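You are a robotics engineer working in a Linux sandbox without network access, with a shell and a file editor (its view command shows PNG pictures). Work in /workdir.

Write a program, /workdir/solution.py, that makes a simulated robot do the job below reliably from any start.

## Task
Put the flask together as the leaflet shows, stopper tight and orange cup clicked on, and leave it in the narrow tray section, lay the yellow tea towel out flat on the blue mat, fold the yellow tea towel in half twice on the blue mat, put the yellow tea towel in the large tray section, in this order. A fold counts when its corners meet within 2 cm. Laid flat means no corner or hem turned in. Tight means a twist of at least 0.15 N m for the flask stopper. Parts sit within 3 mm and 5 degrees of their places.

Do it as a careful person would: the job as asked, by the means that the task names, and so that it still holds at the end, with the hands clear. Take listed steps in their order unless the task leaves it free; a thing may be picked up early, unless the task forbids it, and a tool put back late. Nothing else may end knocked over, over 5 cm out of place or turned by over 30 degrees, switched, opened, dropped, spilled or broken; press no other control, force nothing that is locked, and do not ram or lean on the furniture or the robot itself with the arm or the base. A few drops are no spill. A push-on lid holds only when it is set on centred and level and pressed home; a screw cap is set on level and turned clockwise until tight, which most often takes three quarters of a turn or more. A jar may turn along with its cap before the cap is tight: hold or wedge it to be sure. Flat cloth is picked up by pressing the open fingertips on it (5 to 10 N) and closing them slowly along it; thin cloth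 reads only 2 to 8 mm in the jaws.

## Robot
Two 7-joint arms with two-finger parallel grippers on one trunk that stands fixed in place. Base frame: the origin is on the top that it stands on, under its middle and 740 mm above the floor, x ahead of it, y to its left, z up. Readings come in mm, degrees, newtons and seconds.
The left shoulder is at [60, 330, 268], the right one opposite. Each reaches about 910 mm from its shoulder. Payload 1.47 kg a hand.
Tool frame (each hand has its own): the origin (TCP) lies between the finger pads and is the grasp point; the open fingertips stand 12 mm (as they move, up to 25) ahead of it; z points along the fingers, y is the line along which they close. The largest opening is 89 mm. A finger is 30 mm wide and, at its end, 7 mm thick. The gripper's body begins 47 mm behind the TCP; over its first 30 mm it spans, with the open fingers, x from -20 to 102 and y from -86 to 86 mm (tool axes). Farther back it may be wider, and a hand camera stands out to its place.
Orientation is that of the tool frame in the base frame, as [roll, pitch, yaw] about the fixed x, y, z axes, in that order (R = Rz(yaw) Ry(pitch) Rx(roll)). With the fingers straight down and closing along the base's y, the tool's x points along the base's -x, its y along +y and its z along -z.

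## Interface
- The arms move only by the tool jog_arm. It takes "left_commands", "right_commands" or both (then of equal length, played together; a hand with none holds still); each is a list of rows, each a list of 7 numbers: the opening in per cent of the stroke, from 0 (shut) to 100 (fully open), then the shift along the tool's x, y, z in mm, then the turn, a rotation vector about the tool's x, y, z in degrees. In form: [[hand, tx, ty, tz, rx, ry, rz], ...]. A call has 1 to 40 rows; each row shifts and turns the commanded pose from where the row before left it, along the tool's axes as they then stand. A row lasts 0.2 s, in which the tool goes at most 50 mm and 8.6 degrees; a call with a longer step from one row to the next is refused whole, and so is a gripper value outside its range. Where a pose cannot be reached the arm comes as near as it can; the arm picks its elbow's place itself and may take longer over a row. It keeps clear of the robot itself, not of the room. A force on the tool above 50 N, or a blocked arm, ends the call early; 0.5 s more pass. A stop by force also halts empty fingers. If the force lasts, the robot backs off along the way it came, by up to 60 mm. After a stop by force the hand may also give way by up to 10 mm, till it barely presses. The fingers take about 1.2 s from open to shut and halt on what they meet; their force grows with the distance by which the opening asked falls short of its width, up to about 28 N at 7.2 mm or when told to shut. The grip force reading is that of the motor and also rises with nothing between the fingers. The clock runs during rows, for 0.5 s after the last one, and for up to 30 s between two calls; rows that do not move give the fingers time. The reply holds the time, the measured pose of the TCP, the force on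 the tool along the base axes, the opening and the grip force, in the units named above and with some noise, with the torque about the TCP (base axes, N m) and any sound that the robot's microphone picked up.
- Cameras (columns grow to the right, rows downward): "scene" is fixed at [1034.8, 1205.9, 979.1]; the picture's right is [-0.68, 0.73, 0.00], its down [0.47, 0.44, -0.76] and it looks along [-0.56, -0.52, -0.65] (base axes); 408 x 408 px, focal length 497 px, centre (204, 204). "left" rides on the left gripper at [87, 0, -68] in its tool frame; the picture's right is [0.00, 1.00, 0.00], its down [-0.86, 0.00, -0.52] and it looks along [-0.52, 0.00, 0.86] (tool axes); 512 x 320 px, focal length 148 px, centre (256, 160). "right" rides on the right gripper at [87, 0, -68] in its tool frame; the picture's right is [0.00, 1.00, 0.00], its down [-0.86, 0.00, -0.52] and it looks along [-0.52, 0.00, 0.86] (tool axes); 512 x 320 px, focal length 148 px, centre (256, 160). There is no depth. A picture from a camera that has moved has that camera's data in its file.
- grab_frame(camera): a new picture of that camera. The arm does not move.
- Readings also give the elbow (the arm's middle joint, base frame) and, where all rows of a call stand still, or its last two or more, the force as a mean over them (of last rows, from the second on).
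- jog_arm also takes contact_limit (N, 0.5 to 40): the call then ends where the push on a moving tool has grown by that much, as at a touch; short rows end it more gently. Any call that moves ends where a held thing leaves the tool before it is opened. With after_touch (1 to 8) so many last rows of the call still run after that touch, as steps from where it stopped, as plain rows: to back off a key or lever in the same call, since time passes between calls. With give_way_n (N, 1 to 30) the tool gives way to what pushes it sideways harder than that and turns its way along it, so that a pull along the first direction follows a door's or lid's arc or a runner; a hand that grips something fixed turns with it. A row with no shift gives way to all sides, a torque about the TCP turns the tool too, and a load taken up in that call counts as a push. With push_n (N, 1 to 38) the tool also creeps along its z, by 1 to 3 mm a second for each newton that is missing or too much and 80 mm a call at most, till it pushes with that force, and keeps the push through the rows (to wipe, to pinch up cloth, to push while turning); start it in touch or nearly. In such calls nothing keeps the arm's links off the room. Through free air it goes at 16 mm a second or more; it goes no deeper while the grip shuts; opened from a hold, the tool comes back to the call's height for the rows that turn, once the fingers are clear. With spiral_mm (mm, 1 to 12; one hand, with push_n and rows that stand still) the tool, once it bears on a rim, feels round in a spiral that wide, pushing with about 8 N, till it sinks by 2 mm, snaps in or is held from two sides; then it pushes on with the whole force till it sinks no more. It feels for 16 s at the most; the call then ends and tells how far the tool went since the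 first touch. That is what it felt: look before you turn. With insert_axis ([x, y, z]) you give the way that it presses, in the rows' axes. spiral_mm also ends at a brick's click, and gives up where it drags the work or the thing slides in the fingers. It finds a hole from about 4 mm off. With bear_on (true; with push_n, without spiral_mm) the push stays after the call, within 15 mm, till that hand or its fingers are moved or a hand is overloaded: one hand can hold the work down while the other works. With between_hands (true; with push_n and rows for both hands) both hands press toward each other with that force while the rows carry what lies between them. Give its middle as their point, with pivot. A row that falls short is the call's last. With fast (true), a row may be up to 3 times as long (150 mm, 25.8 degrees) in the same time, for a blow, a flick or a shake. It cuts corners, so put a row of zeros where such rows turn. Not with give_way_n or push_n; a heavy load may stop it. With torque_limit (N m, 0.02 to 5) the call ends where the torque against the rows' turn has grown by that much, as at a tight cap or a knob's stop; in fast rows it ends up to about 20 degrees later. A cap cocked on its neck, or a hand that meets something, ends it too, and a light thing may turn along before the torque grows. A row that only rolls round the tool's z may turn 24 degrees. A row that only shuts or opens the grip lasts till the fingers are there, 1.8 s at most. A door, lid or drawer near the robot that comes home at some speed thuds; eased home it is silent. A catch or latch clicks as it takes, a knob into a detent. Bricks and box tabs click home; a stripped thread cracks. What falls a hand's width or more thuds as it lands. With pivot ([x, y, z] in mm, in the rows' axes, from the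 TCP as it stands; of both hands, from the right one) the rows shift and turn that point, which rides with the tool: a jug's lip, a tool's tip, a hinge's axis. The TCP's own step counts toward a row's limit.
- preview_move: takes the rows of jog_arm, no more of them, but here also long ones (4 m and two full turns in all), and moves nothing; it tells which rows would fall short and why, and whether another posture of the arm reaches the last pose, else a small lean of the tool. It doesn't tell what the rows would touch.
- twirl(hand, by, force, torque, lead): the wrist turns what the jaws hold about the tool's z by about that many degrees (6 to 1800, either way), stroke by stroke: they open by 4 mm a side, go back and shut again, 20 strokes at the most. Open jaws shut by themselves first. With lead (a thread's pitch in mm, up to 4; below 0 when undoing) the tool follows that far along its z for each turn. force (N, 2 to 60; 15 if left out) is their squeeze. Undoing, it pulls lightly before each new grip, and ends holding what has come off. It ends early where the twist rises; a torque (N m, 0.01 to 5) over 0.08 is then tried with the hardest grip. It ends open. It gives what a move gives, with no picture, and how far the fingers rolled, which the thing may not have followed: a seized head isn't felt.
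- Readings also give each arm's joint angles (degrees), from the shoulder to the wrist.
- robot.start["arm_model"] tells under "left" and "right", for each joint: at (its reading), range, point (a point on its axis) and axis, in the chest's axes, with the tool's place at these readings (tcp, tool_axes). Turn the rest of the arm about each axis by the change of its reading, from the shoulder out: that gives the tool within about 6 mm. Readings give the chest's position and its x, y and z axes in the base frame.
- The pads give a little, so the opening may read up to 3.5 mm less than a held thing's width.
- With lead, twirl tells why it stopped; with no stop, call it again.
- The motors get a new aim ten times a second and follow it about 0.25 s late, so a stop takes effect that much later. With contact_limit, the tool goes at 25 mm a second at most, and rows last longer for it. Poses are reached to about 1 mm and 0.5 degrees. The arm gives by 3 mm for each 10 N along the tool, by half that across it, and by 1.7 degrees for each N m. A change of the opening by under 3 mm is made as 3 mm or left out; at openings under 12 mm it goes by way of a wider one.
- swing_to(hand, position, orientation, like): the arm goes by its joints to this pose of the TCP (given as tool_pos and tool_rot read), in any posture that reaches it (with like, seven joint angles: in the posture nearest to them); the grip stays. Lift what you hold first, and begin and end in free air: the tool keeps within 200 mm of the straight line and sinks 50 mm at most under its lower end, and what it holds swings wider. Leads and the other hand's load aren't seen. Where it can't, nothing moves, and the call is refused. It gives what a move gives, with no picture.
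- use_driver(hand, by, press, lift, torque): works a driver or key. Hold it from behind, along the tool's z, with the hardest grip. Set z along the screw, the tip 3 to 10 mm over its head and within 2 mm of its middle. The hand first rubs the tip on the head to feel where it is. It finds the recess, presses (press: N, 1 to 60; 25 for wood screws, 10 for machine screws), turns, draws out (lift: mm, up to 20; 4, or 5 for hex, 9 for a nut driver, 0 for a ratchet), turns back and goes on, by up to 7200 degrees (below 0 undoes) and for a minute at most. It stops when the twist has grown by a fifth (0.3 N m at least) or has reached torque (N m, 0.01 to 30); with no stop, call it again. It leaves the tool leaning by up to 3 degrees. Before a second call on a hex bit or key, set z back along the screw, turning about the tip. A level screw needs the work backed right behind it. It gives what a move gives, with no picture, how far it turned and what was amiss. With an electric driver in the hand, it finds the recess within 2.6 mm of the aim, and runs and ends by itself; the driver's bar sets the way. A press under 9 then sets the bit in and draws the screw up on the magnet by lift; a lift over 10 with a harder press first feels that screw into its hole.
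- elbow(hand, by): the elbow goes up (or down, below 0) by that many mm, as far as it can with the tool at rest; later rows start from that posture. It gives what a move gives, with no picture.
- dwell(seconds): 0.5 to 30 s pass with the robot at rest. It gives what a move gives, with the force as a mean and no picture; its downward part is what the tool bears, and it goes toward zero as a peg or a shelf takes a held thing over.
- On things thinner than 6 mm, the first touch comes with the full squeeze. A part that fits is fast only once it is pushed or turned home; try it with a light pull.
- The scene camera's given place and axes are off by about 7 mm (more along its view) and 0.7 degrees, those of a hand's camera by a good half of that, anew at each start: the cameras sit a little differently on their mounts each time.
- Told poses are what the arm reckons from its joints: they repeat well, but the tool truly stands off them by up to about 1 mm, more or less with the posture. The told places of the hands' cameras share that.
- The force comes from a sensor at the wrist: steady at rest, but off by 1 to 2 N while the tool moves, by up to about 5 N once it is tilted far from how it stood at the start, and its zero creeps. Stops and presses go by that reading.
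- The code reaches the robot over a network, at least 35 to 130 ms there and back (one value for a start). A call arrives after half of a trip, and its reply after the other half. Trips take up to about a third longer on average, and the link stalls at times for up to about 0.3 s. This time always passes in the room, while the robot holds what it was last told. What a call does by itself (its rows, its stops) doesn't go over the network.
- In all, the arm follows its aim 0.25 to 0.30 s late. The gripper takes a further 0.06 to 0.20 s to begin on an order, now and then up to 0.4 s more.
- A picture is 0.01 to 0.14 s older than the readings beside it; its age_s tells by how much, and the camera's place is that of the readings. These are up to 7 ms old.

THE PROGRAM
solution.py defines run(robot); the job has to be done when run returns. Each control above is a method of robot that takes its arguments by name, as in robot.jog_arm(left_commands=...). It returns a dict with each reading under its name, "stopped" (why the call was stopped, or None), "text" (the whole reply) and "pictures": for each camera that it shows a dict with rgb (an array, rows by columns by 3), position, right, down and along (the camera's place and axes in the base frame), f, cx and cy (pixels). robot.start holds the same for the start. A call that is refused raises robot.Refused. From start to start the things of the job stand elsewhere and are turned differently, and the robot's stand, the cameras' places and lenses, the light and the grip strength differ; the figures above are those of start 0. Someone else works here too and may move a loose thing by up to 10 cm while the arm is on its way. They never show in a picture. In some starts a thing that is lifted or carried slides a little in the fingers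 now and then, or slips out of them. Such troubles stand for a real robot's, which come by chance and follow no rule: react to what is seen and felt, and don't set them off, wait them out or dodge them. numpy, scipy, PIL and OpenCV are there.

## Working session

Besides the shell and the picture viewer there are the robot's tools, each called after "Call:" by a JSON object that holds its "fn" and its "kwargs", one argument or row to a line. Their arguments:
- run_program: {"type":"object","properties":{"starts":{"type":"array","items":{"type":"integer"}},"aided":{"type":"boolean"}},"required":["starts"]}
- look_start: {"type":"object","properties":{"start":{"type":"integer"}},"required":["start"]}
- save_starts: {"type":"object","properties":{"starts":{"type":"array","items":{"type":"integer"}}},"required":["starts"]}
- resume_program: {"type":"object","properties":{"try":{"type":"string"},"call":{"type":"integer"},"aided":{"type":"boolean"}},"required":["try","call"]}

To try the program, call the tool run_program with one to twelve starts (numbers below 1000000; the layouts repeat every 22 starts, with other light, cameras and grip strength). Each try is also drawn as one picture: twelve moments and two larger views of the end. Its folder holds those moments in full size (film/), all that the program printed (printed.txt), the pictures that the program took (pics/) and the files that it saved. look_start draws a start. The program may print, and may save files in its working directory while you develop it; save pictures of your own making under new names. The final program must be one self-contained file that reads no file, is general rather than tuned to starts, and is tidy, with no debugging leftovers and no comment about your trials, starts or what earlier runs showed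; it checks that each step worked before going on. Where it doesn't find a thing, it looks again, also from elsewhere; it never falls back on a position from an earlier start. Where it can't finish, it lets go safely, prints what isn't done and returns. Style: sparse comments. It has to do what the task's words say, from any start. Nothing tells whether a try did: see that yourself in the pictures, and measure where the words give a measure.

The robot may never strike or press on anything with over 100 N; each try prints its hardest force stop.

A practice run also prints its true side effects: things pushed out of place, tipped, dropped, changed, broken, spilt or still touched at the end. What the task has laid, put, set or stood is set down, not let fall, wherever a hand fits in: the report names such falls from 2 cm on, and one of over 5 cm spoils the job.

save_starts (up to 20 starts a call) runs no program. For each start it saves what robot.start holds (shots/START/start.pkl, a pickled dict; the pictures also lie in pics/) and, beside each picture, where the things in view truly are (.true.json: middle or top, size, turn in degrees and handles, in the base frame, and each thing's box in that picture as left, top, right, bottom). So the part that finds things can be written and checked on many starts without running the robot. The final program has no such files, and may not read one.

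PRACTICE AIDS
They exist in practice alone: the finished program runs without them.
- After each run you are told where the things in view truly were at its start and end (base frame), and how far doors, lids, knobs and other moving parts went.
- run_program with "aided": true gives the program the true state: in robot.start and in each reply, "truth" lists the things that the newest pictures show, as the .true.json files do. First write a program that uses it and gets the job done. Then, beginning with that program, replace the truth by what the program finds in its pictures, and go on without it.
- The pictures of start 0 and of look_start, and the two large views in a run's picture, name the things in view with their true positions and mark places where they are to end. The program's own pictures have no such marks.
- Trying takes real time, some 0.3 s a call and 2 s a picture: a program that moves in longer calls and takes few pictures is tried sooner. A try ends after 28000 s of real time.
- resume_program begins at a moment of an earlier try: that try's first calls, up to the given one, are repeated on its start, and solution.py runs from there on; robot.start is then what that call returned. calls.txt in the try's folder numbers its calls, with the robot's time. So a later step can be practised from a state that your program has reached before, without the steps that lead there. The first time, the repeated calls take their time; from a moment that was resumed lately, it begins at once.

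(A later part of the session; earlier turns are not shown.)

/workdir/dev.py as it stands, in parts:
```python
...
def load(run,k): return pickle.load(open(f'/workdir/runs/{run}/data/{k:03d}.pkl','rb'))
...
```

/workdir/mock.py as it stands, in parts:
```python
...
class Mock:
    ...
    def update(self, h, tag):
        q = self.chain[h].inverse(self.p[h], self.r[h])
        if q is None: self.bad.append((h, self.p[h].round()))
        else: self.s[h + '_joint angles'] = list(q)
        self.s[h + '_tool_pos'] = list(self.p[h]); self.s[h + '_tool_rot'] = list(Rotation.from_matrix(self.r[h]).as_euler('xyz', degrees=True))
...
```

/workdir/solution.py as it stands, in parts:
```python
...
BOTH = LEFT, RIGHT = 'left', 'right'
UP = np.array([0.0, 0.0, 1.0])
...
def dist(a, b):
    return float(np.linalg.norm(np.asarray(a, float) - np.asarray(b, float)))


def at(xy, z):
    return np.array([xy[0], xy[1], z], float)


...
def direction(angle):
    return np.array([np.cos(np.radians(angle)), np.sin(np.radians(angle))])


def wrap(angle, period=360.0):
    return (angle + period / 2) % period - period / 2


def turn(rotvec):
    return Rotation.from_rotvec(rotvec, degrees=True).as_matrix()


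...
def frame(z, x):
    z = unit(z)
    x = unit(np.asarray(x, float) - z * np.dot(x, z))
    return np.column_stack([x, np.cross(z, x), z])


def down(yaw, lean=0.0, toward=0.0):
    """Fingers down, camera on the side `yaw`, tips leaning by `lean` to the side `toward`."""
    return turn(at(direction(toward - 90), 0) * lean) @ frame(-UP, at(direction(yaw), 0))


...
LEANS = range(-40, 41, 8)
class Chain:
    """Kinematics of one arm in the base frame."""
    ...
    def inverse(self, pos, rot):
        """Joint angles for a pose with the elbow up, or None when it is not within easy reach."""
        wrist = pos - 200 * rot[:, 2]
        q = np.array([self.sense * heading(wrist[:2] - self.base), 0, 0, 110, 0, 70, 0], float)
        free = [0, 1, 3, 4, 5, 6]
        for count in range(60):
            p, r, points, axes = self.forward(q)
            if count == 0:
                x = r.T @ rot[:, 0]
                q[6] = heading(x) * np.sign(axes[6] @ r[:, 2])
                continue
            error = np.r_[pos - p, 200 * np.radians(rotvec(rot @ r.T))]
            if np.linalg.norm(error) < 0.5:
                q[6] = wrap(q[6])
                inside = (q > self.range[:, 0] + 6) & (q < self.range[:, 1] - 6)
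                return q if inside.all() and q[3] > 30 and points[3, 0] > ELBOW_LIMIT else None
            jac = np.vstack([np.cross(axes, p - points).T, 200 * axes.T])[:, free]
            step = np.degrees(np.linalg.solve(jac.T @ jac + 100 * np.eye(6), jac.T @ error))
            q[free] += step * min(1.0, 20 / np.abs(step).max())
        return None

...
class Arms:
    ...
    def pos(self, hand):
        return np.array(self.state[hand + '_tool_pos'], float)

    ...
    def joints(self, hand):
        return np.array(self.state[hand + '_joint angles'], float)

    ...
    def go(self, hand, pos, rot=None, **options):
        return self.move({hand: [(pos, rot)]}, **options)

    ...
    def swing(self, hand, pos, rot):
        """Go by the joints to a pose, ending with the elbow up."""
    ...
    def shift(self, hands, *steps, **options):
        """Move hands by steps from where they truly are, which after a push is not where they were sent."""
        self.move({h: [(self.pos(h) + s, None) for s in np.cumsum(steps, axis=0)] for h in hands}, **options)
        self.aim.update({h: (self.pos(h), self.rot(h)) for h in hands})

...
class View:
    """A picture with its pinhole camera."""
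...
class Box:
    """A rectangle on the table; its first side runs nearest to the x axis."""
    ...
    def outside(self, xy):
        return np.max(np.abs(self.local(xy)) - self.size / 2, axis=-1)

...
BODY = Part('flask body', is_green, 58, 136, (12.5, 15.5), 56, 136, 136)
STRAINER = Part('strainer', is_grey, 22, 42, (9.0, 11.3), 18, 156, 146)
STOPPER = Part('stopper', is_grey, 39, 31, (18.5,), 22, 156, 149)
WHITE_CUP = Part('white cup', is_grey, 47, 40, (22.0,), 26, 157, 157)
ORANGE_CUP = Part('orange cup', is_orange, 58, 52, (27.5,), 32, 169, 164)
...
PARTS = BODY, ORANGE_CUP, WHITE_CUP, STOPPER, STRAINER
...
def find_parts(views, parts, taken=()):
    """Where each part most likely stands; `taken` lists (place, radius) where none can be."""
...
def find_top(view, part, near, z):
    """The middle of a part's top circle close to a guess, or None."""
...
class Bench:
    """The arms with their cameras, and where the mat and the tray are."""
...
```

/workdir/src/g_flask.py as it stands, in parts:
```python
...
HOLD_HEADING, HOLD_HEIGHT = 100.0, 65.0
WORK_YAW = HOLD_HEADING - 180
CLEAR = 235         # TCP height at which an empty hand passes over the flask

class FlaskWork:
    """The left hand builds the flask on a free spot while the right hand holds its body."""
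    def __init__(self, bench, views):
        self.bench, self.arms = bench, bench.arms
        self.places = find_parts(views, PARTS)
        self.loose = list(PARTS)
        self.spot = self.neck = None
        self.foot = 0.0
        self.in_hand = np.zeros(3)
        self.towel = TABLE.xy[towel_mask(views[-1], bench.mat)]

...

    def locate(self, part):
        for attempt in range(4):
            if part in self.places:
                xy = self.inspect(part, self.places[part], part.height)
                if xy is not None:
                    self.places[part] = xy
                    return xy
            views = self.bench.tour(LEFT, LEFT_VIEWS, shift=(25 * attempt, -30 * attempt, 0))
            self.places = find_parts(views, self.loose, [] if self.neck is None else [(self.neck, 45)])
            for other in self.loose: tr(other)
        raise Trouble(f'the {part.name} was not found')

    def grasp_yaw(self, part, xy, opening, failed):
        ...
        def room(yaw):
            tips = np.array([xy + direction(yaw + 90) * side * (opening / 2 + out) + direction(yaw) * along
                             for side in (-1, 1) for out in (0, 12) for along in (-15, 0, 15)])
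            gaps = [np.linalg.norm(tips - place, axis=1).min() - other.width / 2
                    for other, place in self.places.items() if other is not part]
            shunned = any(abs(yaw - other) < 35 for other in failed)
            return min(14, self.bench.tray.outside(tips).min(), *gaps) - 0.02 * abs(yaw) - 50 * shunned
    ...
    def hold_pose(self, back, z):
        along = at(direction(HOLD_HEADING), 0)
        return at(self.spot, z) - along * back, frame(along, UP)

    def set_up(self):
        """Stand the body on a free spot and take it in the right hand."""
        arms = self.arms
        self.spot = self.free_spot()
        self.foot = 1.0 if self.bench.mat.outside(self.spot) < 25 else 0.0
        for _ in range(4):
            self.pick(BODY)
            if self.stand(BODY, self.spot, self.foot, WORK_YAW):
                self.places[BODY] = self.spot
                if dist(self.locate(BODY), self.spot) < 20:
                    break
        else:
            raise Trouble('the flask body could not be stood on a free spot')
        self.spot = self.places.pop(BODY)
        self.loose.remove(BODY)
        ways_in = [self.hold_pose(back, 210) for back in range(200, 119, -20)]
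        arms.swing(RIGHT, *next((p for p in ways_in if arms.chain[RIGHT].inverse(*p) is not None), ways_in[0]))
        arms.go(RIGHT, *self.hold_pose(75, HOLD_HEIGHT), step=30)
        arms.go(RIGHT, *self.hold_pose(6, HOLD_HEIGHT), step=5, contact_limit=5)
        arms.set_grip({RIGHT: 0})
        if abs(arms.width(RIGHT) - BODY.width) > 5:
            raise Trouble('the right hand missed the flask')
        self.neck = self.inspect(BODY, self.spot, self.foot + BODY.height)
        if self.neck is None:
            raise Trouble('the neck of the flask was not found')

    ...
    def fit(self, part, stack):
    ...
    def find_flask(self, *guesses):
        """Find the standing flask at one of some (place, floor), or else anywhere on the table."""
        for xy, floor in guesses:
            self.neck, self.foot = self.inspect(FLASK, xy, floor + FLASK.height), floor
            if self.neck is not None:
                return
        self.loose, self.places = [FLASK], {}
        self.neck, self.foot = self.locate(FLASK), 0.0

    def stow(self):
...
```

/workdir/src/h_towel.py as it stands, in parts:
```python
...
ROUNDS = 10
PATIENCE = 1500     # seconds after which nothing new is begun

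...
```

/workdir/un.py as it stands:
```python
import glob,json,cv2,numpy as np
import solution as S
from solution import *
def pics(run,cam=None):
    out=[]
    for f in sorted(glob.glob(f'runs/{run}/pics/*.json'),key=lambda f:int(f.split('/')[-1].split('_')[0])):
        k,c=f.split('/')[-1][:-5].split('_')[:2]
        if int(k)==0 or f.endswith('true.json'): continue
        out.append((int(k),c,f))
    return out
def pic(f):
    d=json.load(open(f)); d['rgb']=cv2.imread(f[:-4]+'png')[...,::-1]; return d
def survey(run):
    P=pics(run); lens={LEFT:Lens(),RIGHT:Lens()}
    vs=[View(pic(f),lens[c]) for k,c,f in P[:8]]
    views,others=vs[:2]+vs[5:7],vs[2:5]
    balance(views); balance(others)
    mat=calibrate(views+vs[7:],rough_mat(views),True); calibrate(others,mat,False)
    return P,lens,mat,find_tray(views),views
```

View /workdir/viz/m.png

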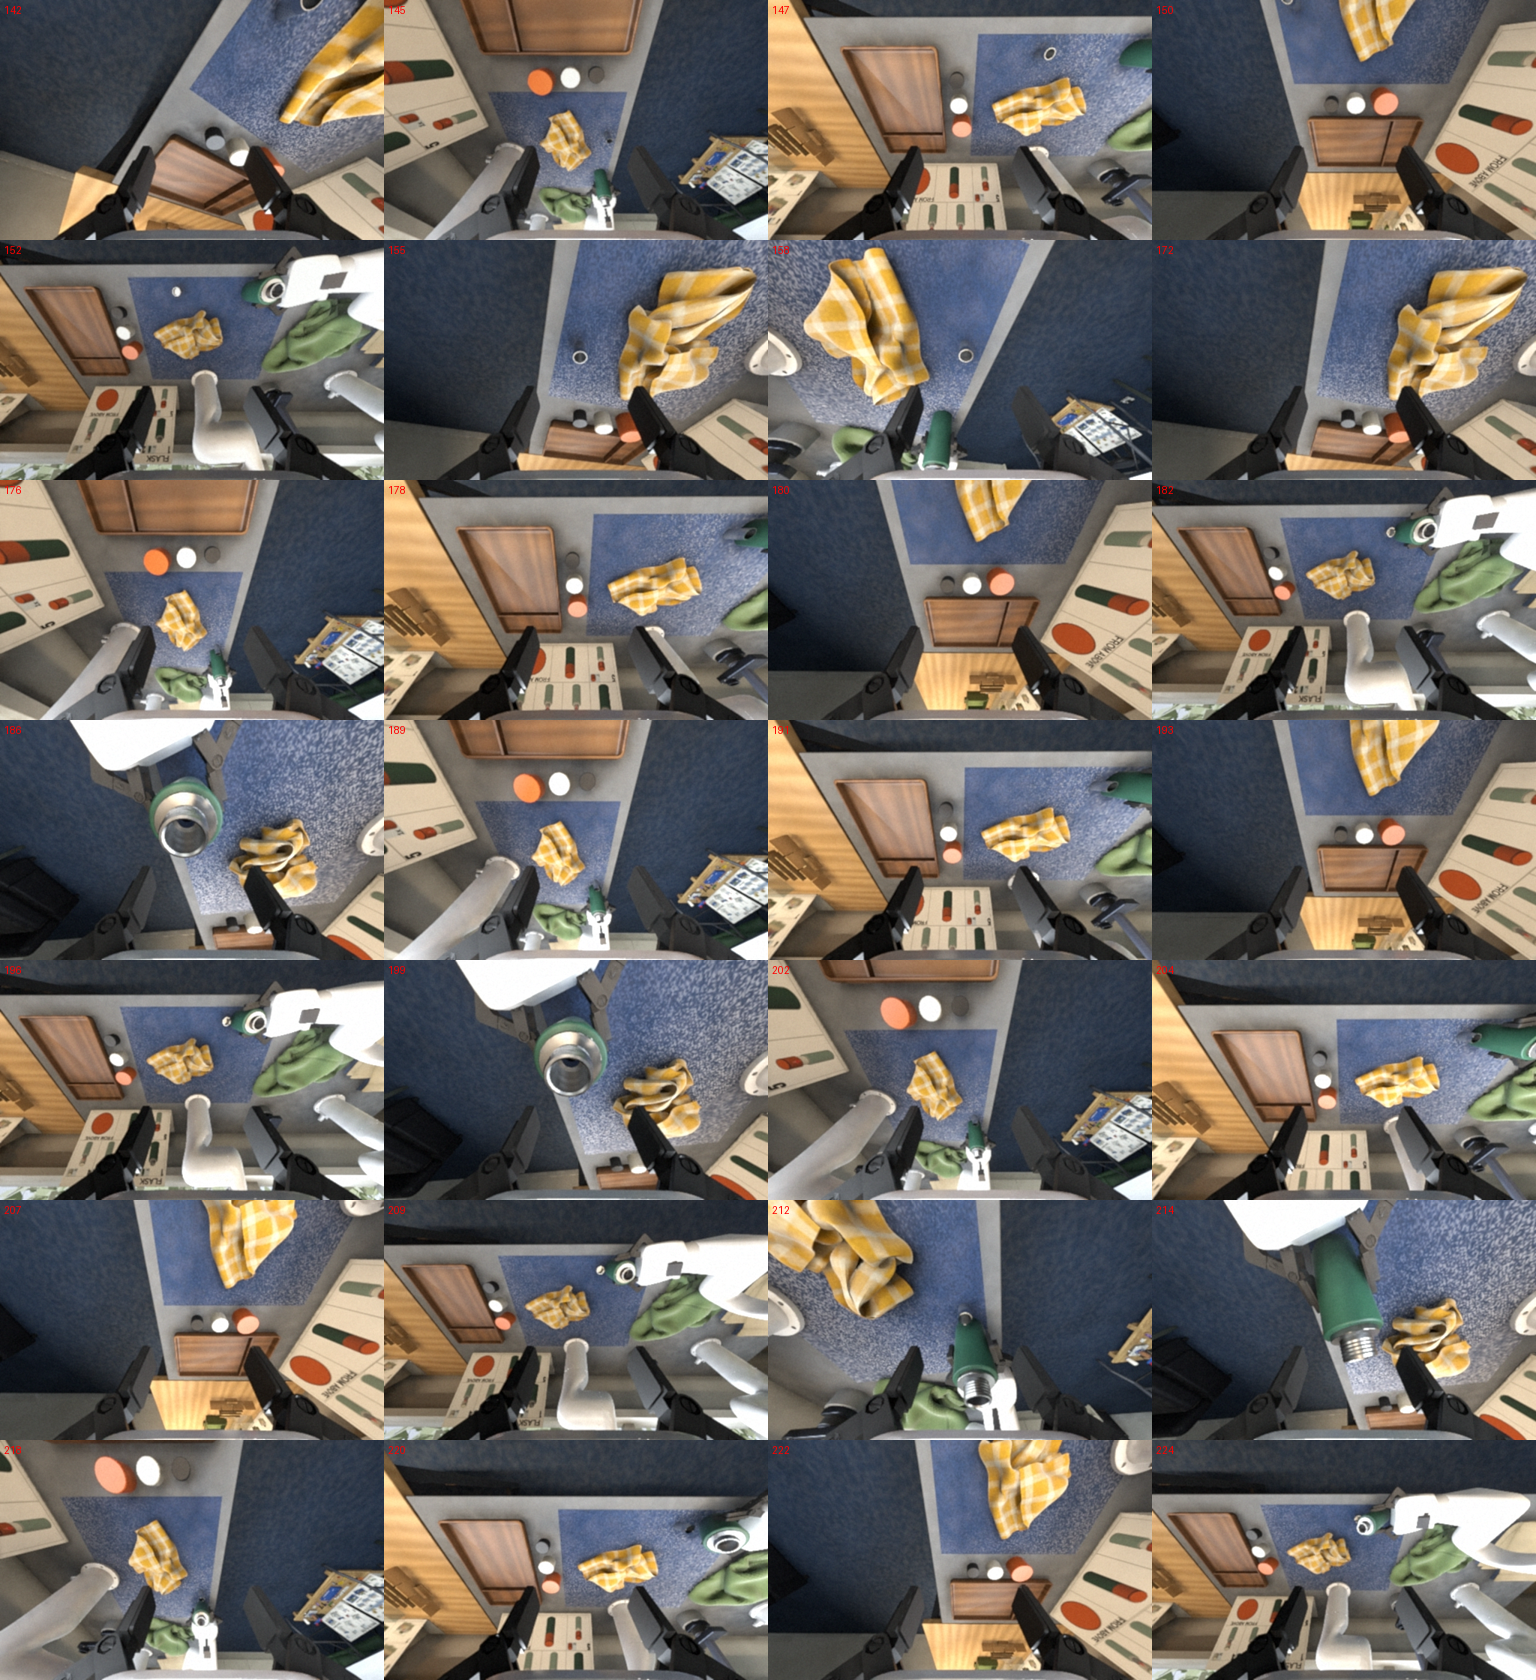

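```bash
cd /workdir && sed -n 299,306p solution.py && sed -n 385,392p solution.py && python3 - <<'E'
p='src/g_flask.py'; s=open(p).read()
def rep(a,b):
    global s
    assert s.count(a)==1,a
    s=s.replace(a,b)
rep("""        self.foot = 0.0
        self.in_hand""","""        self.foot = 0.0
        self.drawn_back = False
        self.in_hand""")
rep("""    def locate(self, part):
        for attempt in range(4):
            if part in self.places:
""","""    def make_room(self, xy):
        \"\"\"Draw the held flask back from a part that stands close to it; tell whether the left hand fits in there.\"\"\"
        if self.neck is None:
            return True
        along = direction(HOLD_HEADING)
        if dist(xy, self.neck) < 130 and (xy - self.neck) @ along > 20 and not self.drawn_back:
            before = self.arms.pos(RIGHT)
            self.arms.shift([RIGHT], UP * 4, at(-75 * along, 0), UP * -4, step=8, hold=3)
            moved = (self.arms.pos(RIGHT) - before)[:2]
            self.spot, self.neck, self.drawn_back = self.spot + moved, self.neck + moved, True
        return dist(xy, self.neck) > 110

    def locate(self, part):
        for attempt in range(4):
            if part in self.places and self.make_room(self.places[part]):
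""")
rep("""            shunned = any(""","""            if self.neck is not None:
                gaps.append(Box(xy + 41 * direction(yaw), HAND_SIZE, yaw).outside(self.neck) - BODY.width / 2)
            shunned = any(""")
rep("""CLEAR = 235 ""","""HAND_SIZE = np.array([122.0, 172.0])
CLEAR = 235 """)
open(p,'w').write(s)
E
python3 fin.py && cp solution.py old/final_v4.py && diff old/final_v3.py solution.py; python3 - <<'E'
from un import *
import pickle,base64
P,lens,mat,tray,views=survey('067_start148')
V={k:View(pic(f),lens[c]) for k,c,f in P if k in (47,50,58,61)}
spot=np.mean([find_top(V[k],BODY,np.array([435.,205]),136) for k in (47,50)],0)
neck=np.mean([find_top(V[k],BODY,spot,137) for k in (58,61)],0)
pl=find_parts(views,PARTS)
print(spot,neck,{p.name:v for p,v in pl.items()})
st=dict(lens={h:lens[h].__dict__ for h in BOTH},mat=(mat.centre,mat.size,mat.yaw),tray=(tray.centre,tray.size,tray.yaw),spot=spot,neck=neck,pl={p.name:v for p,v in pl.items()})
print(Box(neck+np.array([0,138])+41*direction(0),HAND_SIZE,0).outside(neck))
w='''

def run(robot):
    import pickle, base64
    st = pickle.loads(base64.b64decode(%r))
    bench = Bench(robot)
    for h in BOTH: bench.lens[h].__dict__.update(st['lens'][h])
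    bench.mat, bench.tray = Box(*st['mat']), Box(*st['tray'])
    w = FlaskWork.__new__(FlaskWork)
    w.bench, w.arms = bench, bench.arms
    w.loose = [ORANGE_CUP, WHITE_CUP, STOPPER]
    w.places = {p: st['pl'][p.name] for p in w.loose}
    w.neck, w.spot, w.foot, w.in_hand, w.drawn_back = st['neck'], st['spot'], 1.0, np.zeros(3), False
    bench.arms.grip[RIGHT] = 0.0
    try:
        stack = STRAINER.home
        for part in STOPPER, WHITE_CUP, ORANGE_CUP:
            w.fit(part, stack)
            stack = part.home
            print(part.name, 'fitted', bench.arms.state['t'], w.neck, w.drawn_back)
            if bench.arms.state['t'] > 330: return
        w.stow()
        print('stowed', bench.arms.state['t'])
    except Trouble as why:
        print('Trouble', why)
''' % base64.b64encode(pickle.dumps(st)).decode()
open('solution.py','w').write(open('old/final_v4.py').read()+w)
E
python3 -m py_compile solution.py
```

```text
class Lens:
    """What has been learnt about one hand camera: its mounting error and its colour cast."""

    def __init__(self):
        self.mount = np.zeros(6)
        self.gain = np.ones(3)


class Box:
    """A rectangle on the table; its first side runs nearest to the x axis."""

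    def __init__(self, centre, size, yaw):
        self.centre, self.size, self.yaw = np.array(centre, float), np.array(size, float), float(yaw)
        self.axes = np.array([direction(yaw), direction(yaw + 90)])

    @classmethod
1652 lines
898a899
> HAND_SIZE = np.array([122.0, 172.0])
910a912
>         self.drawn_back = False
940a943,954
>     def make_room(self, xy):
>         """Draw the held flask back from a part that stands close to it; tell whether the left hand fits in there."""
>         if self.neck is None:
>             return True
>         along = direction(HOLD_HEADING)
>         if dist(xy, self.neck) < 130 and (xy - self.neck) @ along > 20 and not self.drawn_back:
>             before = self.arms.pos(RIGHT)
>             self.arms.shift([RIGHT], UP * 4, at(-75 * along, 0), UP * -4, step=8, hold=3)
>             moved = (self.arms.pos(RIGHT) - before)[:2]
>             self.spot, self.neck, self.drawn_back = self.spot + moved, self.neck + moved, True
>         return dist(xy, self.neck) > 110
> 
943c957
<             if part in self.places:
---
>             if part in self.places and self.make_room(self.places[part]):
958a973,974
>             if self.neck is not None:
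>                 gaps.append(Box(xy + 41 * direction(yaw), HAND_SIZE, yaw).outside(self.neck) - BODY.width / 2)
1038c1054,1055
<         arms.swing(RIGHT, *self.hold_pose(200, 210))
---
>         ways_in = [self.hold_pose(back, 210) for back in range(200, 119, -20)]
>         arms.swing(RIGHT, *next((p for p in ways_in if arms.chain[RIGHT].inverse(*p) is not None), ways_in[0]))
[434.62103796 202.90446358] [434.08232238 202.63437481] {'flask body': array([117.29899145, 643.50878516]), 'orange cup': array([224.78955552, 639.46833739]), 'white cup': array([337.41928239, 648.65704964]), 'stopper': array([407.70393405, 594.82987125]), 'strainer': array([449.00028968, 676.51870645])}
52.0
```

Call:
{"fn": "resume_program", "kwargs": {
  "try": "067_start148",
  "call": 89,
  "aided": false
}}

```text
start 148: the program ran to its end; ended at 351 s after 83 calls; force stops 0; side effects: flask is still touched; picture: runs/069_start148/film.png
truly, at the start (base frame, mm): narrow tray section top [138.0, 829.0, 6.0], turned 87.0 degrees; flask body middle [116.0, 644.0, 68.0], turned -44.0 degrees; tea strainer middle [450.0, 677.0, 21.0], turned 90.0 degrees; white cup middle [338.0, 649.0, 20.0], turned 99.0 degrees; flask stopper middle [408.0, 594.0, 16.0], turned 120.0 degrees; orange cup middle [224.0, 640.0, 26.0], turned 88.0 degrees; yellow tea towel middle [269.0, 352.0, 21.0], its own corners [[315.0, 305.0, 3.0], [224.0, 270.0, 4.0], [270.0, 329.0, 55.0], [381.0, 471.0, 2.0]], 25% lying open; blue mat top [267.0, 327.0, 1.0], turned 90.0 degrees; large tray section top [307.0, 821.0, 6.0], turned 87.0 degrees; flask leaflet middle [-52.0, 699.0, 133.0], turned 87.0 degrees; green shorts middle [281.0, -72.0, 30.0], its own corners (two of the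 hem, then the upper outer ends) [[232.0, -30.0, 1.0], [252.0, -138.0, 1.0], [270.0, -158.0, 35.0], [178.0, -68.0, 2.0]], the middle of its top edge [308.0, -154.0, 49.0], 23% lying open; picnic tray middle [265.0, 823.0, 14.0], turned 87.0 degrees
truly, at the end (base frame, mm): narrow tray section top [138.0, 829.0, 6.0], turned 87.0 degrees; flask body middle [448.0, 128.0, 69.0], turned -125.0 degrees; white cup middle [449.0, 128.0, 138.0], turned -35.0 degrees; flask stopper middle [448.0, 128.0, 135.0], turned -26.0 degrees; orange cup middle [224.0, 640.0, 26.0], turned 88.0 degrees; yellow tea towel middle [269.0, 352.0, 21.0], its own corners [[315.0, 305.0, 3.0], [224.0, 270.0, 4.0], [270.0, 329.0, 55.0], [381.0, 471.0, 2.0]], 25% lying open; blue mat top [267.0, 327.0, 1.0], turned 90.0 degrees; large tray section top [307.0, 821.0, 6.0], turned 87.0 degrees; green shorts middle [281.0, -72.0, 30.0], its own corners (two of the hem, then the upper outer ends) [[232.0, -30.0, 1.0], [252.0, -138.0, 1.0], [270.0, -158.0, 35.0], [178.0, -68.0, 2.0]], the middle of its top edge [308.0, -154.0, 49.0], 23% lying open
stopper fitted 268.4 [447.28232238 128.73437481] True
white cup fitted 351.2 [447.28232238 128.73437481] True
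```

```bash
cd /workdir && cp old/final_v4.py solution.py && ls -t runs | head -2
```

```text
069_start148
067_start141
```

```bash
cd /workdir && sed -i 's/^PATIENCE = 1500 /PATIENCE = 3600 /' src/h_towel.py && python3 fin.py && cp solution.py old/final_v5.py && diff old/final_v4.py old/final_v5.py; cat >> solution.py <<'E'


def run(robot):
    bench = Bench(robot)
    call = bench.arms.call

    def limited(*a, **k):
        if bench.arms.state['t'] > 215:
            raise TimeoutError
        return call(*a, **k)
    bench.arms.call = limited
    work = FlaskWork(bench, bench.survey())
    try:
        work.run()
    except (Trouble, TimeoutError) as why:
        print('ended by', repr(why))
    print('spot', work.spot, 'still loose', [p.name for p in work.loose], 'drawn back', work.drawn_back)
E
python3 -m py_compile solution.py
```

```text
1652 lines
1161c1161
< PATIENCE = 1500     # seconds after which nothing new is begun
---
> PATIENCE = 3600     # seconds after which nothing new is begun
```

Call:
{"fn": "resume_program", "kwargs": {
  "try": "067_start145",
  "call": 1,
  "aided": false
}}

```text
start 145: the program ran to its end; ended at 78 s after 43 calls; force stops 0; side effects: none; picture: runs/070_start145/film.png
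truly, at the start (base frame, mm): narrow tray section top [175.0, 823.0, 6.0], turned 93.0 degrees; flask body middle [120.0, 658.0, 68.0], turned -94.0 degrees; tea strainer middle [450.0, 644.0, 21.0], turned -120.0 degrees; white cup middle [319.0, 632.0, 20.0], turned 102.0 degrees; flask stopper middle [393.0, 649.0, 16.0], turned 77.0 degrees; orange cup middle [201.0, 645.0, 26.0], turned 98.0 degrees; yellow tea towel middle [289.0, 390.0, 20.0], its own corners [[330.0, 377.0, 2.0], [289.0, 297.0, 3.0], [311.0, 383.0, 42.0], [320.0, 551.0, 2.0]], 26% lying open; blue mat top [267.0, 327.0, 1.0], turned 90.0 degrees; large tray section top [344.0, 832.0, 6.0], turned 93.0 degrees; flask leaflet middle [-86.0, 649.0, 133.0], turned 90.0 degrees; green shorts middle [281.0, -72.0, 30.0], its own corners (two of the hem, then the upper outer ends) [[232.0, -30.0, 1.0], [252.0, -138.0, 1.0], [270.0, -158.0, 35.0], [178.0, -68.0, 2.0]], the middle of its top edge [308.0, -154.0, 49.0], 23% lying open; picnic tray middle [302.0, 830.0, 14.0], turned 93.0 degrees
truly, at the end (base frame, mm): narrow tray section top [175.0, 823.0, 6.0], turned 93.0 degrees; flask body middle [435.0, 202.0, 69.0], turned -174.0 degrees; tea strainer middle [450.0, 644.0, 21.0], turned -120.0 degrees; white cup middle [319.0, 632.0, 20.0], turned 102.0 degrees; flask stopper middle [393.0, 649.0, 16.0], turned 77.0 degrees; orange cup middle [201.0, 645.0, 26.0], turned 98.0 degrees; yellow tea towel middle [289.0, 390.0, 20.0], its own corners [[330.0, 377.0, 2.0], [289.0, 297.0, 3.0], [311.0, 383.0, 42.0], [320.0, 551.0, 2.0]], 26% lying open; blue mat top [267.0, 327.0, 1.0], turned 90.0 degrees; large tray section top [344.0, 832.0, 6.0], turned 93.0 degrees; green shorts middle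 [281.0, -72.0, 30.0], its own corners (two of the hem, then the upper outer ends) [[232.0, -30.0, 1.0], [252.0, -138.0, 1.0], [270.0, -158.0, 35.0], [178.0, -68.0, 2.0]], the middle of its top edge [308.0, -154.0, 49.0], 23% lying open
ended by Trouble('the right hand missed the flask')
spot [434.79544579 202.08936726] still loose ['orange cup', 'white cup', 'stopper', 'strainer'] drawn back False
```

```bash
cd /workdir && cp old/final_v5.py solution.py && python3 -m py_compile solution.py && grep -c "^def run" solution.py && tail -n 13 solution.py && grep -nE "open\(|pickle|truth|print\(" solution.py
```

```text
1


def run(robot):
    bench = Bench(robot)
    undone = 'the flask is not together and in the tray, and the towel is not laid out, folded and stowed'
    try:
        FlaskWork(bench, bench.survey()).run()
        undone = 'the towel is not folded and in the tray'
        TowelWork(bench).run()
    except (Trouble, robot.Refused) as why:
        print(f'Not finished: {undone} ({why}).')
        with suppress(robot.Refused):
            bench.let_go()
1649:        print(f'Not finished: {undone} ({why}).')
```

```bash
cd /workdir && tail -n 7 runs/070_start145/calls.txt | cut -c1-400; ls runs/070_start145 runs/070_start145/film | tr '\n' ' '
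```

```text
38 63.6 s grab_frame
39 68.0 s swing_to
40 68.2 s grab_frame
41 72.3 s swing_to
42 74.3 s jog_arm
43 76.3 s jog_arm
44 78.3 s jog_arm
runs/070_start145: calls.txt film film.png pics printed.txt solution.py  runs/070_start145/film: 00_0s.png 01_5s.png 02_11s.png 03_17s.png 04_23s.png 05_30s.png 06_44s.png 07_53s.png 08_59s.png 09_68s.png 10_74s.png 11_78s.png 
```

View /workdir/runs/070_start145/film.png

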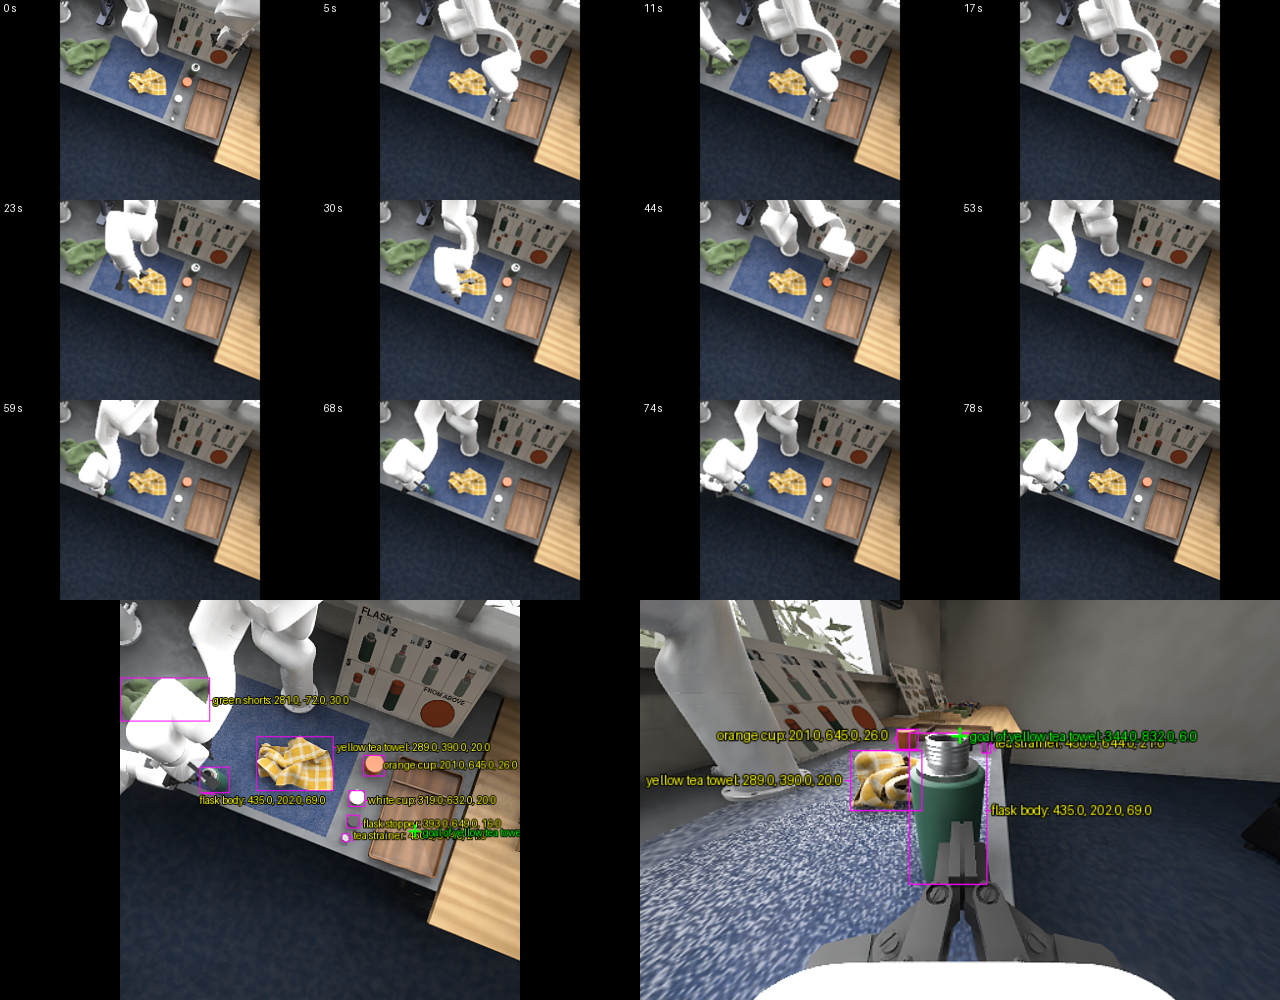

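```bash
cd /workdir && python3 - <<'E'
p='src/g_flask.py'; s=open(p).read()
a="""        arms.go(RIGHT, *self.hold_pose(6, HOLD_HEIGHT), step=5, contact_limit=5)
"""
assert s.count(a)==1
s=s.replace(a,"""        hold = self.hold_pose(6, HOLD_HEIGHT)
        for limit in 5, 7, 9:       # a tilted hand can feel a touch in free air
            if dist(arms.pos(RIGHT), hold[0]) > 5:
                arms.go(RIGHT, *hold, step=5, contact_limit=limit)
""")
open(p,'w').write(s)
E
python3 fin.py && cp solution.py old/final_v6.py && diff old/final_v5.py old/final_v6.py; cat >> solution.py <<'E'


def run(robot):
    bench = Bench(robot)
    call = bench.arms.call

    def limited(*a, **k):
        if bench.arms.state['t'] > 135:
            raise TimeoutError
        s = call(*a, **k)
        if 66 < s['t'] < 88:
            print(round(s['t'], 1), a[0], s['stopped'], s['right_tool_pos'], s['right_force'], s['right_grip_width'], s['right_joint angles'], s['text'][:160].replace('\n', ' ') if s['stopped'] else '')
        return s
    bench.arms.call = limited
    work = FlaskWork(bench, bench.survey())
    try:
        work.run()
    except (Trouble, TimeoutError) as why:
        print('ended by', repr(why))
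    print('spot', work.spot, 'still loose', [p.name for p in work.loose], 'drawn back', work.drawn_back)
E
python3 -m py_compile solution.py
```

```text
1655 lines
1057c1057,1060
<         arms.go(RIGHT, *self.hold_pose(6, HOLD_HEIGHT), step=5, contact_limit=5)
---
>         hold = self.hold_pose(6, HOLD_HEIGHT)
>         for limit in 5, 7, 9:       # a tilted hand can feel a touch in free air
>             if dist(arms.pos(RIGHT), hold[0]) > 5:
>                 arms.go(RIGHT, *hold, step=5, contact_limit=limit)
```

Call:
{"fn": "resume_program", "kwargs": {
  "try": "067_start145",
  "call": 1,
  "aided": false
}}

```text
start 145: the program ran to its end; ended at 82 s after 45 calls; force stops 0; side effects: none; picture: runs/071_start145/film.png
truly, at the start (base frame, mm): narrow tray section top [175.0, 823.0, 6.0], turned 93.0 degrees; flask body middle [120.0, 658.0, 68.0], turned -94.0 degrees; tea strainer middle [450.0, 644.0, 21.0], turned -120.0 degrees; white cup middle [319.0, 632.0, 20.0], turned 102.0 degrees; flask stopper middle [393.0, 649.0, 16.0], turned 77.0 degrees; orange cup middle [201.0, 645.0, 26.0], turned 98.0 degrees; yellow tea towel middle [289.0, 390.0, 20.0], its own corners [[330.0, 377.0, 2.0], [289.0, 297.0, 3.0], [311.0, 383.0, 42.0], [320.0, 551.0, 2.0]], 26% lying open; blue mat top [267.0, 327.0, 1.0], turned 90.0 degrees; large tray section top [344.0, 832.0, 6.0], turned 93.0 degrees; flask leaflet middle [-86.0, 649.0, 133.0], turned 90.0 degrees; green shorts middle [281.0, -72.0, 30.0], its own corners (two of the hem, then the upper outer ends) [[232.0, -30.0, 1.0], [252.0, -138.0, 1.0], [270.0, -158.0, 35.0], [178.0, -68.0, 2.0]], the middle of its top edge [308.0, -154.0, 49.0], 23% lying open; picnic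 tray middle [302.0, 830.0, 14.0], turned 93.0 degrees
truly, at the end (base frame, mm): narrow tray section top [175.0, 823.0, 6.0], turned 93.0 degrees; flask body middle [445.0, 212.0, 69.0], turned -159.0 degrees; tea strainer middle [450.0, 644.0, 21.0], turned -120.0 degrees; white cup middle [319.0, 632.0, 20.0], turned 102.0 degrees; flask stopper middle [393.0, 649.0, 16.0], turned 77.0 degrees; orange cup middle [201.0, 645.0, 26.0], turned 98.0 degrees; yellow tea towel middle [289.0, 390.0, 20.0], its own corners [[330.0, 377.0, 2.0], [289.0, 297.0, 3.0], [311.0, 383.0, 42.0], [320.0, 551.0, 2.0]], 26% lying open; blue mat top [267.0, 327.0, 1.0], turned 90.0 degrees; large tray section top [344.0, 832.0, 6.0], turned 93.0 degrees; green shorts middle [281.0, -72.0, 30.0], its own corners (two of the hem, then the upper outer ends) [[232.0, -30.0, 1.0], [252.0, -138.0, 1.0], [270.0, -158.0, 35.0], [178.0, -68.0, 2.0]], the middle of its top edge [308.0, -154.0, 49.0], 23% lying open
67.8 swing_to None [330.0, -120.1, 299.8] [0.4, -0.5, 0.4] 88.8 [38.7, -26.9, -0.8, 130.7, -0.2, 76.0, -11.9] 
72.0 swing_to None [466.3, 24.8, 209.5] [0.5, -0.5, 0.4] 88.8 [-32.6, 88.5, 76.2, 90.5, -163.9, -44.2, 70.1] 
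74.0 jog_arm stopped in row 6 (right hand): the arm was blocked (hand on something outside); the commanded pose is now the measured one [453.6, 116.3, 84.7] [1.4, -0.5, 0.5] 88.8 [-13.0, 98.1, 61.2, 74.6, -145.9, -45.6, 45.0] t: 74.0 left_tool_pos: [434.7, 203.2, 225.4] left_tool_rot: [179.8, 0.1, 71.0] left_force: [0.0, 0.5, 0.2] left_moment: [-0.05, -0.01, 0.01] left_grip_width: 77
76.0 jog_arm stopped in row 7 (right hand): the arm was blocked (hand on something outside); the commanded pose is now the measured one [458.9, 136.7, 83.2] [1.0, -0.4, 0.5] 88.8 [-9.4, 98.9, 61.4, 71.0, -144.1, -45.1, 43.8] t: 76.0 left_tool_pos: [434.8, 203.0, 225.4] left_tool_rot: [179.8, 0.1, 71.0] left_force: [-0.1, 0.5, 0.2] left_moment: [-0.07, -0.02, 0.01] left_grip_width: 7
77.9 jog_arm stopped in row 7 (right hand): the arm was blocked (hand on something outside); the commanded pose is now the measured one [461.2, 153.1, 81.4] [0.6, -0.6, 0.0] 88.8 [-6.4, 99.1, 61.3, 68.2, -142.6, -44.6, 43.5] t: 77.9 left_tool_pos: [434.8, 203.0, 225.4] left_tool_rot: [179.9, 0.1, 71.0] left_force: [0.1, 0.4, 0.2] left_moment: [-0.05, 0.0, 0.0] left_grip_width: 77.5 
79.4 jog_arm stopped in row 5 (right hand): the arm was blocked (hand on something outside); the commanded pose is now the measured one [464.3, 160.5, 82.3] [0.4, -0.5, 0.0] 88.8 [-5.2, 99.4, 61.5, 66.9, -141.6, -44.2, 42.6] t: 79.4 left_tool_pos: [434.8, 203.0, 225.4] left_tool_rot: [179.9, 0.1, 71.0] left_force: [0.0, 0.3, 0.2] left_moment: [-0.04, -0.01, 0.01] left_grip_width: 77
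81.5 jog_arm None [463.8, 160.5, 82.6] [0.5, -0.3, 0.0] 0.0 [-5.2, 99.3, 61.5, 67.0, -141.6, -44.2, 42.7] 
ended by Trouble('the right hand missed the flask')
spot [434.7332859 201.8231523] still loose ['orange cup', 'white cup', 'stopper', 'strainer'] drawn back False
```

```bash
cd /workdir && cp old/final_v6.py solution.py && python3 -m py_compile solution.py && grep -c "^def run" solution.py
```

```text
1
```

```bash
cd /workdir && python3 - <<'E'
p='src/g_flask.py'; s=open(p).read()
def rep(a,b):
    global s
    assert s.count(a)==1,a
    s=s.replace(a,b)
rep("""        hold = self.hold_pose(6, HOLD_HEIGHT)
        for limit in 5, 7, 9:       # a tilted hand can feel a touch in free air
            if dist(arms.pos(RIGHT), hold[0]) > 5:
                arms.go(RIGHT, *hold, step=5, contact_limit=limit)
""","""        arms.go(RIGHT, *self.hold_pose(6, HOLD_HEIGHT), step=5, contact_limit=5)
""")
rep("""        ways_in = [self.hold_pose(back, 210) for back in range(200, 119, -20)]
        arms.swing(RIGHT, *next((p for p in ways_in if arms.chain[RIGHT].inverse(*p) is not None), ways_in[0]))
""","""        pos, rot = self.hold_pose(200, 210)
        for swivel in 0, -15, -30:      # with the wrist near its stop, the arm would come in with its elbow down
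            with suppress(Trouble):
                arms.swing(RIGHT, pos, turn(UP * swivel) @ rot)
                if abs(arms.joints(RIGHT)[2]) < 25:
                    break
""")
open(p,'w').write(s)
E
python3 fin.py && cp solution.py old/final_v7.py && diff old/final_v5.py old/final_v7.py; cat >> solution.py <<'E'


def run(robot):
    bench = Bench(robot)
    call = bench.arms.call

    def limited(*a, **k):
        if bench.arms.state['t'] > 128:
            raise TimeoutError
        s = call(*a, **k)
        if 66 < s['t'] < 84:
            print(round(s['t'], 1), a[0], s['stopped'], s['right_tool_pos'], s['right_grip_width'], s['right_joint angles'])
        return s
    bench.arms.call = limited
    work = FlaskWork(bench, bench.survey())
    try:
        work.run()
    except (Trouble, TimeoutError) as why:
        print('ended by', repr(why))
    print('spot', work.spot, 'still loose', [p.name for p in work.loose], 'drawn back', work.drawn_back)
E
python3 -m py_compile solution.py
```

```text
1656 lines
1054,1055c1054,1059
<         ways_in = [self.hold_pose(back, 210) for back in range(200, 119, -20)]
<         arms.swing(RIGHT, *next((p for p in ways_in if arms.chain[RIGHT].inverse(*p) is not None), ways_in[0]))
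---
>         pos, rot = self.hold_pose(200, 210)
>         for swivel in 0, -15, -30:      # with the wrist near its stop, the arm would come in with its elbow down
>             with suppress(Trouble):
>                 arms.swing(RIGHT, pos, turn(UP * swivel) @ rot)
>                 if abs(arms.joints(RIGHT)[2]) < 25:
>                     break
```

Call:
{"fn": "resume_program", "kwargs": {
  "try": "067_start145",
  "call": 1,
  "aided": false
}}

```text
start 145: the program ran to its end; ended at 81 s after 44 calls; force stops 0; side effects: none; picture: runs/072_start145/film.png
truly, at the start (base frame, mm): narrow tray section top [175.0, 823.0, 6.0], turned 93.0 degrees; flask body middle [120.0, 658.0, 68.0], turned -94.0 degrees; tea strainer middle [450.0, 644.0, 21.0], turned -120.0 degrees; white cup middle [319.0, 632.0, 20.0], turned 102.0 degrees; flask stopper middle [393.0, 649.0, 16.0], turned 77.0 degrees; orange cup middle [201.0, 645.0, 26.0], turned 98.0 degrees; yellow tea towel middle [289.0, 390.0, 20.0], its own corners [[330.0, 377.0, 2.0], [289.0, 297.0, 3.0], [311.0, 383.0, 42.0], [320.0, 551.0, 2.0]], 26% lying open; blue mat top [267.0, 327.0, 1.0], turned 90.0 degrees; large tray section top [344.0, 832.0, 6.0], turned 93.0 degrees; flask leaflet middle [-86.0, 649.0, 133.0], turned 90.0 degrees; green shorts middle [281.0, -72.0, 30.0], its own corners (two of the hem, then the upper outer ends) [[232.0, -30.0, 1.0], [252.0, -138.0, 1.0], [270.0, -158.0, 35.0], [178.0, -68.0, 2.0]], the middle of its top edge [308.0, -154.0, 49.0], 23% lying open; picnic tray middle [302.0, 830.0, 14.0], turned 93.0 degrees
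truly, at the end (base frame, mm): narrow tray section top [175.0, 823.0, 6.0], turned 93.0 degrees; flask body middle [436.0, 202.0, 69.0], turned -174.0 degrees; tea strainer middle [450.0, 644.0, 21.0], turned -120.0 degrees; white cup middle [319.0, 632.0, 20.0], turned 102.0 degrees; flask stopper middle [393.0, 649.0, 16.0], turned 77.0 degrees; orange cup middle [201.0, 645.0, 26.0], turned 98.0 degrees; yellow tea towel middle [289.0, 390.0, 20.0], its own corners [[330.0, 377.0, 2.0], [289.0, 297.0, 3.0], [311.0, 383.0, 42.0], [320.0, 551.0, 2.0]], 26% lying open; blue mat top [267.0, 327.0, 1.0], turned 90.0 degrees; large tray section top [344.0, 832.0, 6.0], turned 93.0 degrees; green shorts middle [281.0, -72.0, 30.0], its own corners (two of the hem, then the upper outer ends) [[232.0, -30.0, 1.0], [252.0, -138.0, 1.0], [270.0, -158.0, 35.0], [178.0, -68.0, 2.0]], the middle of its top edge [308.0, -154.0, 49.0], 23% lying open
68.1 swing_to None [329.9, -119.8, 300.2] 88.8 [38.7, -26.6, -0.7, 130.3, -0.2, 76.5, -11.7]
72.4 swing_to None [469.3, 5.3, 210.4] 88.8 [-60.8, 90.8, 85.6, 141.5, 20.0, 4.7, -114.0]
73.9 swing_to None [469.2, 5.3, 210.1] 88.8 [-57.2, 94.8, 78.0, 150.3, -16.4, -23.9, -86.1]
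76.3 jog_arm stopped in row 5 (right hand): the arm was blocked (forearm on something outside); the commanded pose is now the measured one [459.8, 66.0, 150.6] 88.8 [-50.3, 104.9, 74.0, 136.0, -21.9, -2.8, -90.2]
79.2 jog_arm stopped in row 7 (right hand): the arm was blocked (forearm on something outside); the commanded pose is now the measured one [456.4, 86.8, 149.8] 88.8 [-46.4, 105.1, 75.1, 133.0, -22.1, -1.2, -89.8]
81.2 jog_arm None [456.3, 86.8, 149.7] 0.0 [-46.4, 105.1, 75.1, 133.0, -22.1, -1.2, -89.8]
ended by Trouble('the right hand missed the flask')
spot [434.94335772 202.09304688] still loose ['orange cup', 'white cup', 'stopper', 'strainer'] drawn back False
```

```bash
cd /workdir && cp old/final_v7.py solution.py && python3 -m py_compile solution.py && grep -c "^def run" solution.py
```

```text
1
```

```bash
cd /workdir && python3 - <<'E'
p='src/g_flask.py'; s=open(p).read()
a=s.index("        pos, rot = self.hold_pose(200, 210)\n"); b=s.index("        arms.go(RIGHT, *self.hold_pose(75, HOLD_HEIGHT), step=30)")
open(p,'w').write(s[:a]+"        arms.swing(RIGHT, *self.hold_pose(200, 210))\n"+s[b:])
E
python3 fin.py && cp solution.py old/final_v8.py && diff old/final_v3.py solution.py | grep -c . ; python3 - <<'E'
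import pickle,glob,numpy as np
from solution import *
al=at(direction(100),0)
for f in ['shots/145/start.pkl']+sorted(glob.glob('shots/*/start.pkl'))[:7]:
    s=pickle.load(open(f,'rb'))
    ch=Chain(s['arm_model'][RIGHT],np.array(s['chest position'],float))
    qs=[ch.inverse(at((435,y),210)-al*200,turn(UP*sw)@frame(al,UP)) for y,sw in ((202,0),(202,-15),(150,0),(230,0))]
    print(f,[None if q is None else np.round(q).astype(int).tolist() for q in qs])
E
```

```text
1651 lines
28
shots/145/start.pkl [None, [12, 44, 0, 118, -74, -85, 17], [5, 23, 0, 124, 85, 93, -147], [14, 53, 0, 96, -86, -88, 30]]
shots/0/start.pkl [[12, 24, 0, 123, 91, 89, -146], [15, 15, 0, 135, 107, 80, -152], [5, 23, 0, 124, 85, 93, -147], [15, 25, 0, 121, 94, 87, -146]]
shots/1/start.pkl [[12, 24, 0, 123, 91, 89, -146], [15, 15, 0, 135, 107, 80, -152], [5, 23, 0, 124, 85, 93, -147], [15, 25, 0, 121, 94, 87, -146]]
shots/10/start.pkl [[12, 24, 0, 123, 91, 89, -146], [15, 15, 0, 135, 107, 80, -152], [5, 23, 0, 124, 85, 93, -147], [15, 25, 0, 121, 94, 87, -146]]
shots/11/start.pkl [[12, 24, 0, 123, 91, 89, -146], [15, 15, 0, 135, 107, 80, -152], [5, 23, 0, 124, 85, 93, -147], [15, 25, 0, 121, 94, 87, -146]]
shots/12/start.pkl [[12, 24, 0, 123, 91, 89, -146], [15, 15, 0, 135, 107, 80, -152], [5, 23, 0, 124, 85, 93, -147], [15, 25, 0, 121, 94, 87, -146]]
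shots/13/start.pkl [[12, 24, 0, 123, 91, 89, -146], [15, 15, 0, 135, 107, 80, -152], [5, 23, 0, 124, 85, 93, -147], [15, 24, 0, 121, 94, 87, -146]]
shots/14/start.pkl [[12, 24, 0, 123, 91, 89, -146], [15, 15, 0, 135, 107, 80, -152], [5, 23, 0, 124, 85, 93, -147], [15, 24, 0, 121, 94, 87, -146]]
```

```bash
cd /workdir && python3 - <<'E'
import glob
a="""            if np.linalg.norm(error) < 0.5:
                q[6] = wrap(q[6])
"""
p=[f for f in glob.glob('src/*.py') if a in open(f).read()]; assert len(p)==1,p
s=open(p[0]).read()
open(p[0],'w').write(s.replace(a,"""            if np.linalg.norm(error) < 0.5:
                if q[5] < -45:      # flipped over, the wrist holds the same pose far from its stop
                    q[4:] = wrap(q[4] + 180), -q[5], q[6] + 180
                    continue
                q[6] = wrap(q[6])
"""))
E
python3 fin.py && cp solution.py old/final_v9.py && timeout 25 python3 - <<'E'
import pickle,sys,numpy as np
sys.path.insert(0,'old')
import final_v8 as O
from final_v9 import *
s=pickle.load(open('shots/145/start.pkl','rb')); c=np.array(s['chest position'],float); al=at(direction(100),0)
ch=Chain(s['arm_model'][RIGHT],c)
print([np.round(ch.inverse(at((435,202),z)-al*b,frame(al,UP))).tolist() for b,z in ((200,210),(75,65),(6,65))])
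rng=np.random.default_rng(0); diff=0
for i in range(400):
    h=BOTH[i%2]; p=rng.uniform((120,-100,10),(580,900 if h==LEFT else 350,560)); y=rng.uniform(-180,180); r=down(y,rng.choice(list(LEANS)),y)
    a,b=(M(s['arm_model'][h],c).inverse(p,r) for M in (O.Chain,Chain))
    diff+=(a is None)!=(b is None) or (a is not None and np.abs(a-b).max()>1e-6)
print('changed',diff,'of 400')
E
cat >> solution.py <<'E'


def run(robot):
    bench = Bench(robot)
    call = bench.arms.call

    def limited(*a, **k):
        if bench.arms.state['t'] > 98:
            raise TimeoutError
        s = call(*a, **k)
        if 66 < s['t'] < 84:
            print(round(s['t'], 1), a[0], s['stopped'], s['right_tool_pos'], s['right_grip_width'], s['right_joint angles'])
        return s
    bench.arms.call = limited
    work = FlaskWork(bench, bench.survey())
    try:
        work.run()
    except (Trouble, TimeoutError) as why:
        print('ended by', repr(why))
    print('neck', work.neck, 'drawn back', work.drawn_back)
E
python3 -m py_compile solution.py
```

```text
1654 lines
[[12.0, 24.0, 0.0, 123.0, 91.0, 89.0, -146.0], [28.0, 48.0, 0.0, 109.0, 106.0, 83.0, -159.0], [36.0, 51.0, 0.0, 103.0, 113.0, 79.0, -157.0]]
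changed 0 of 400
```

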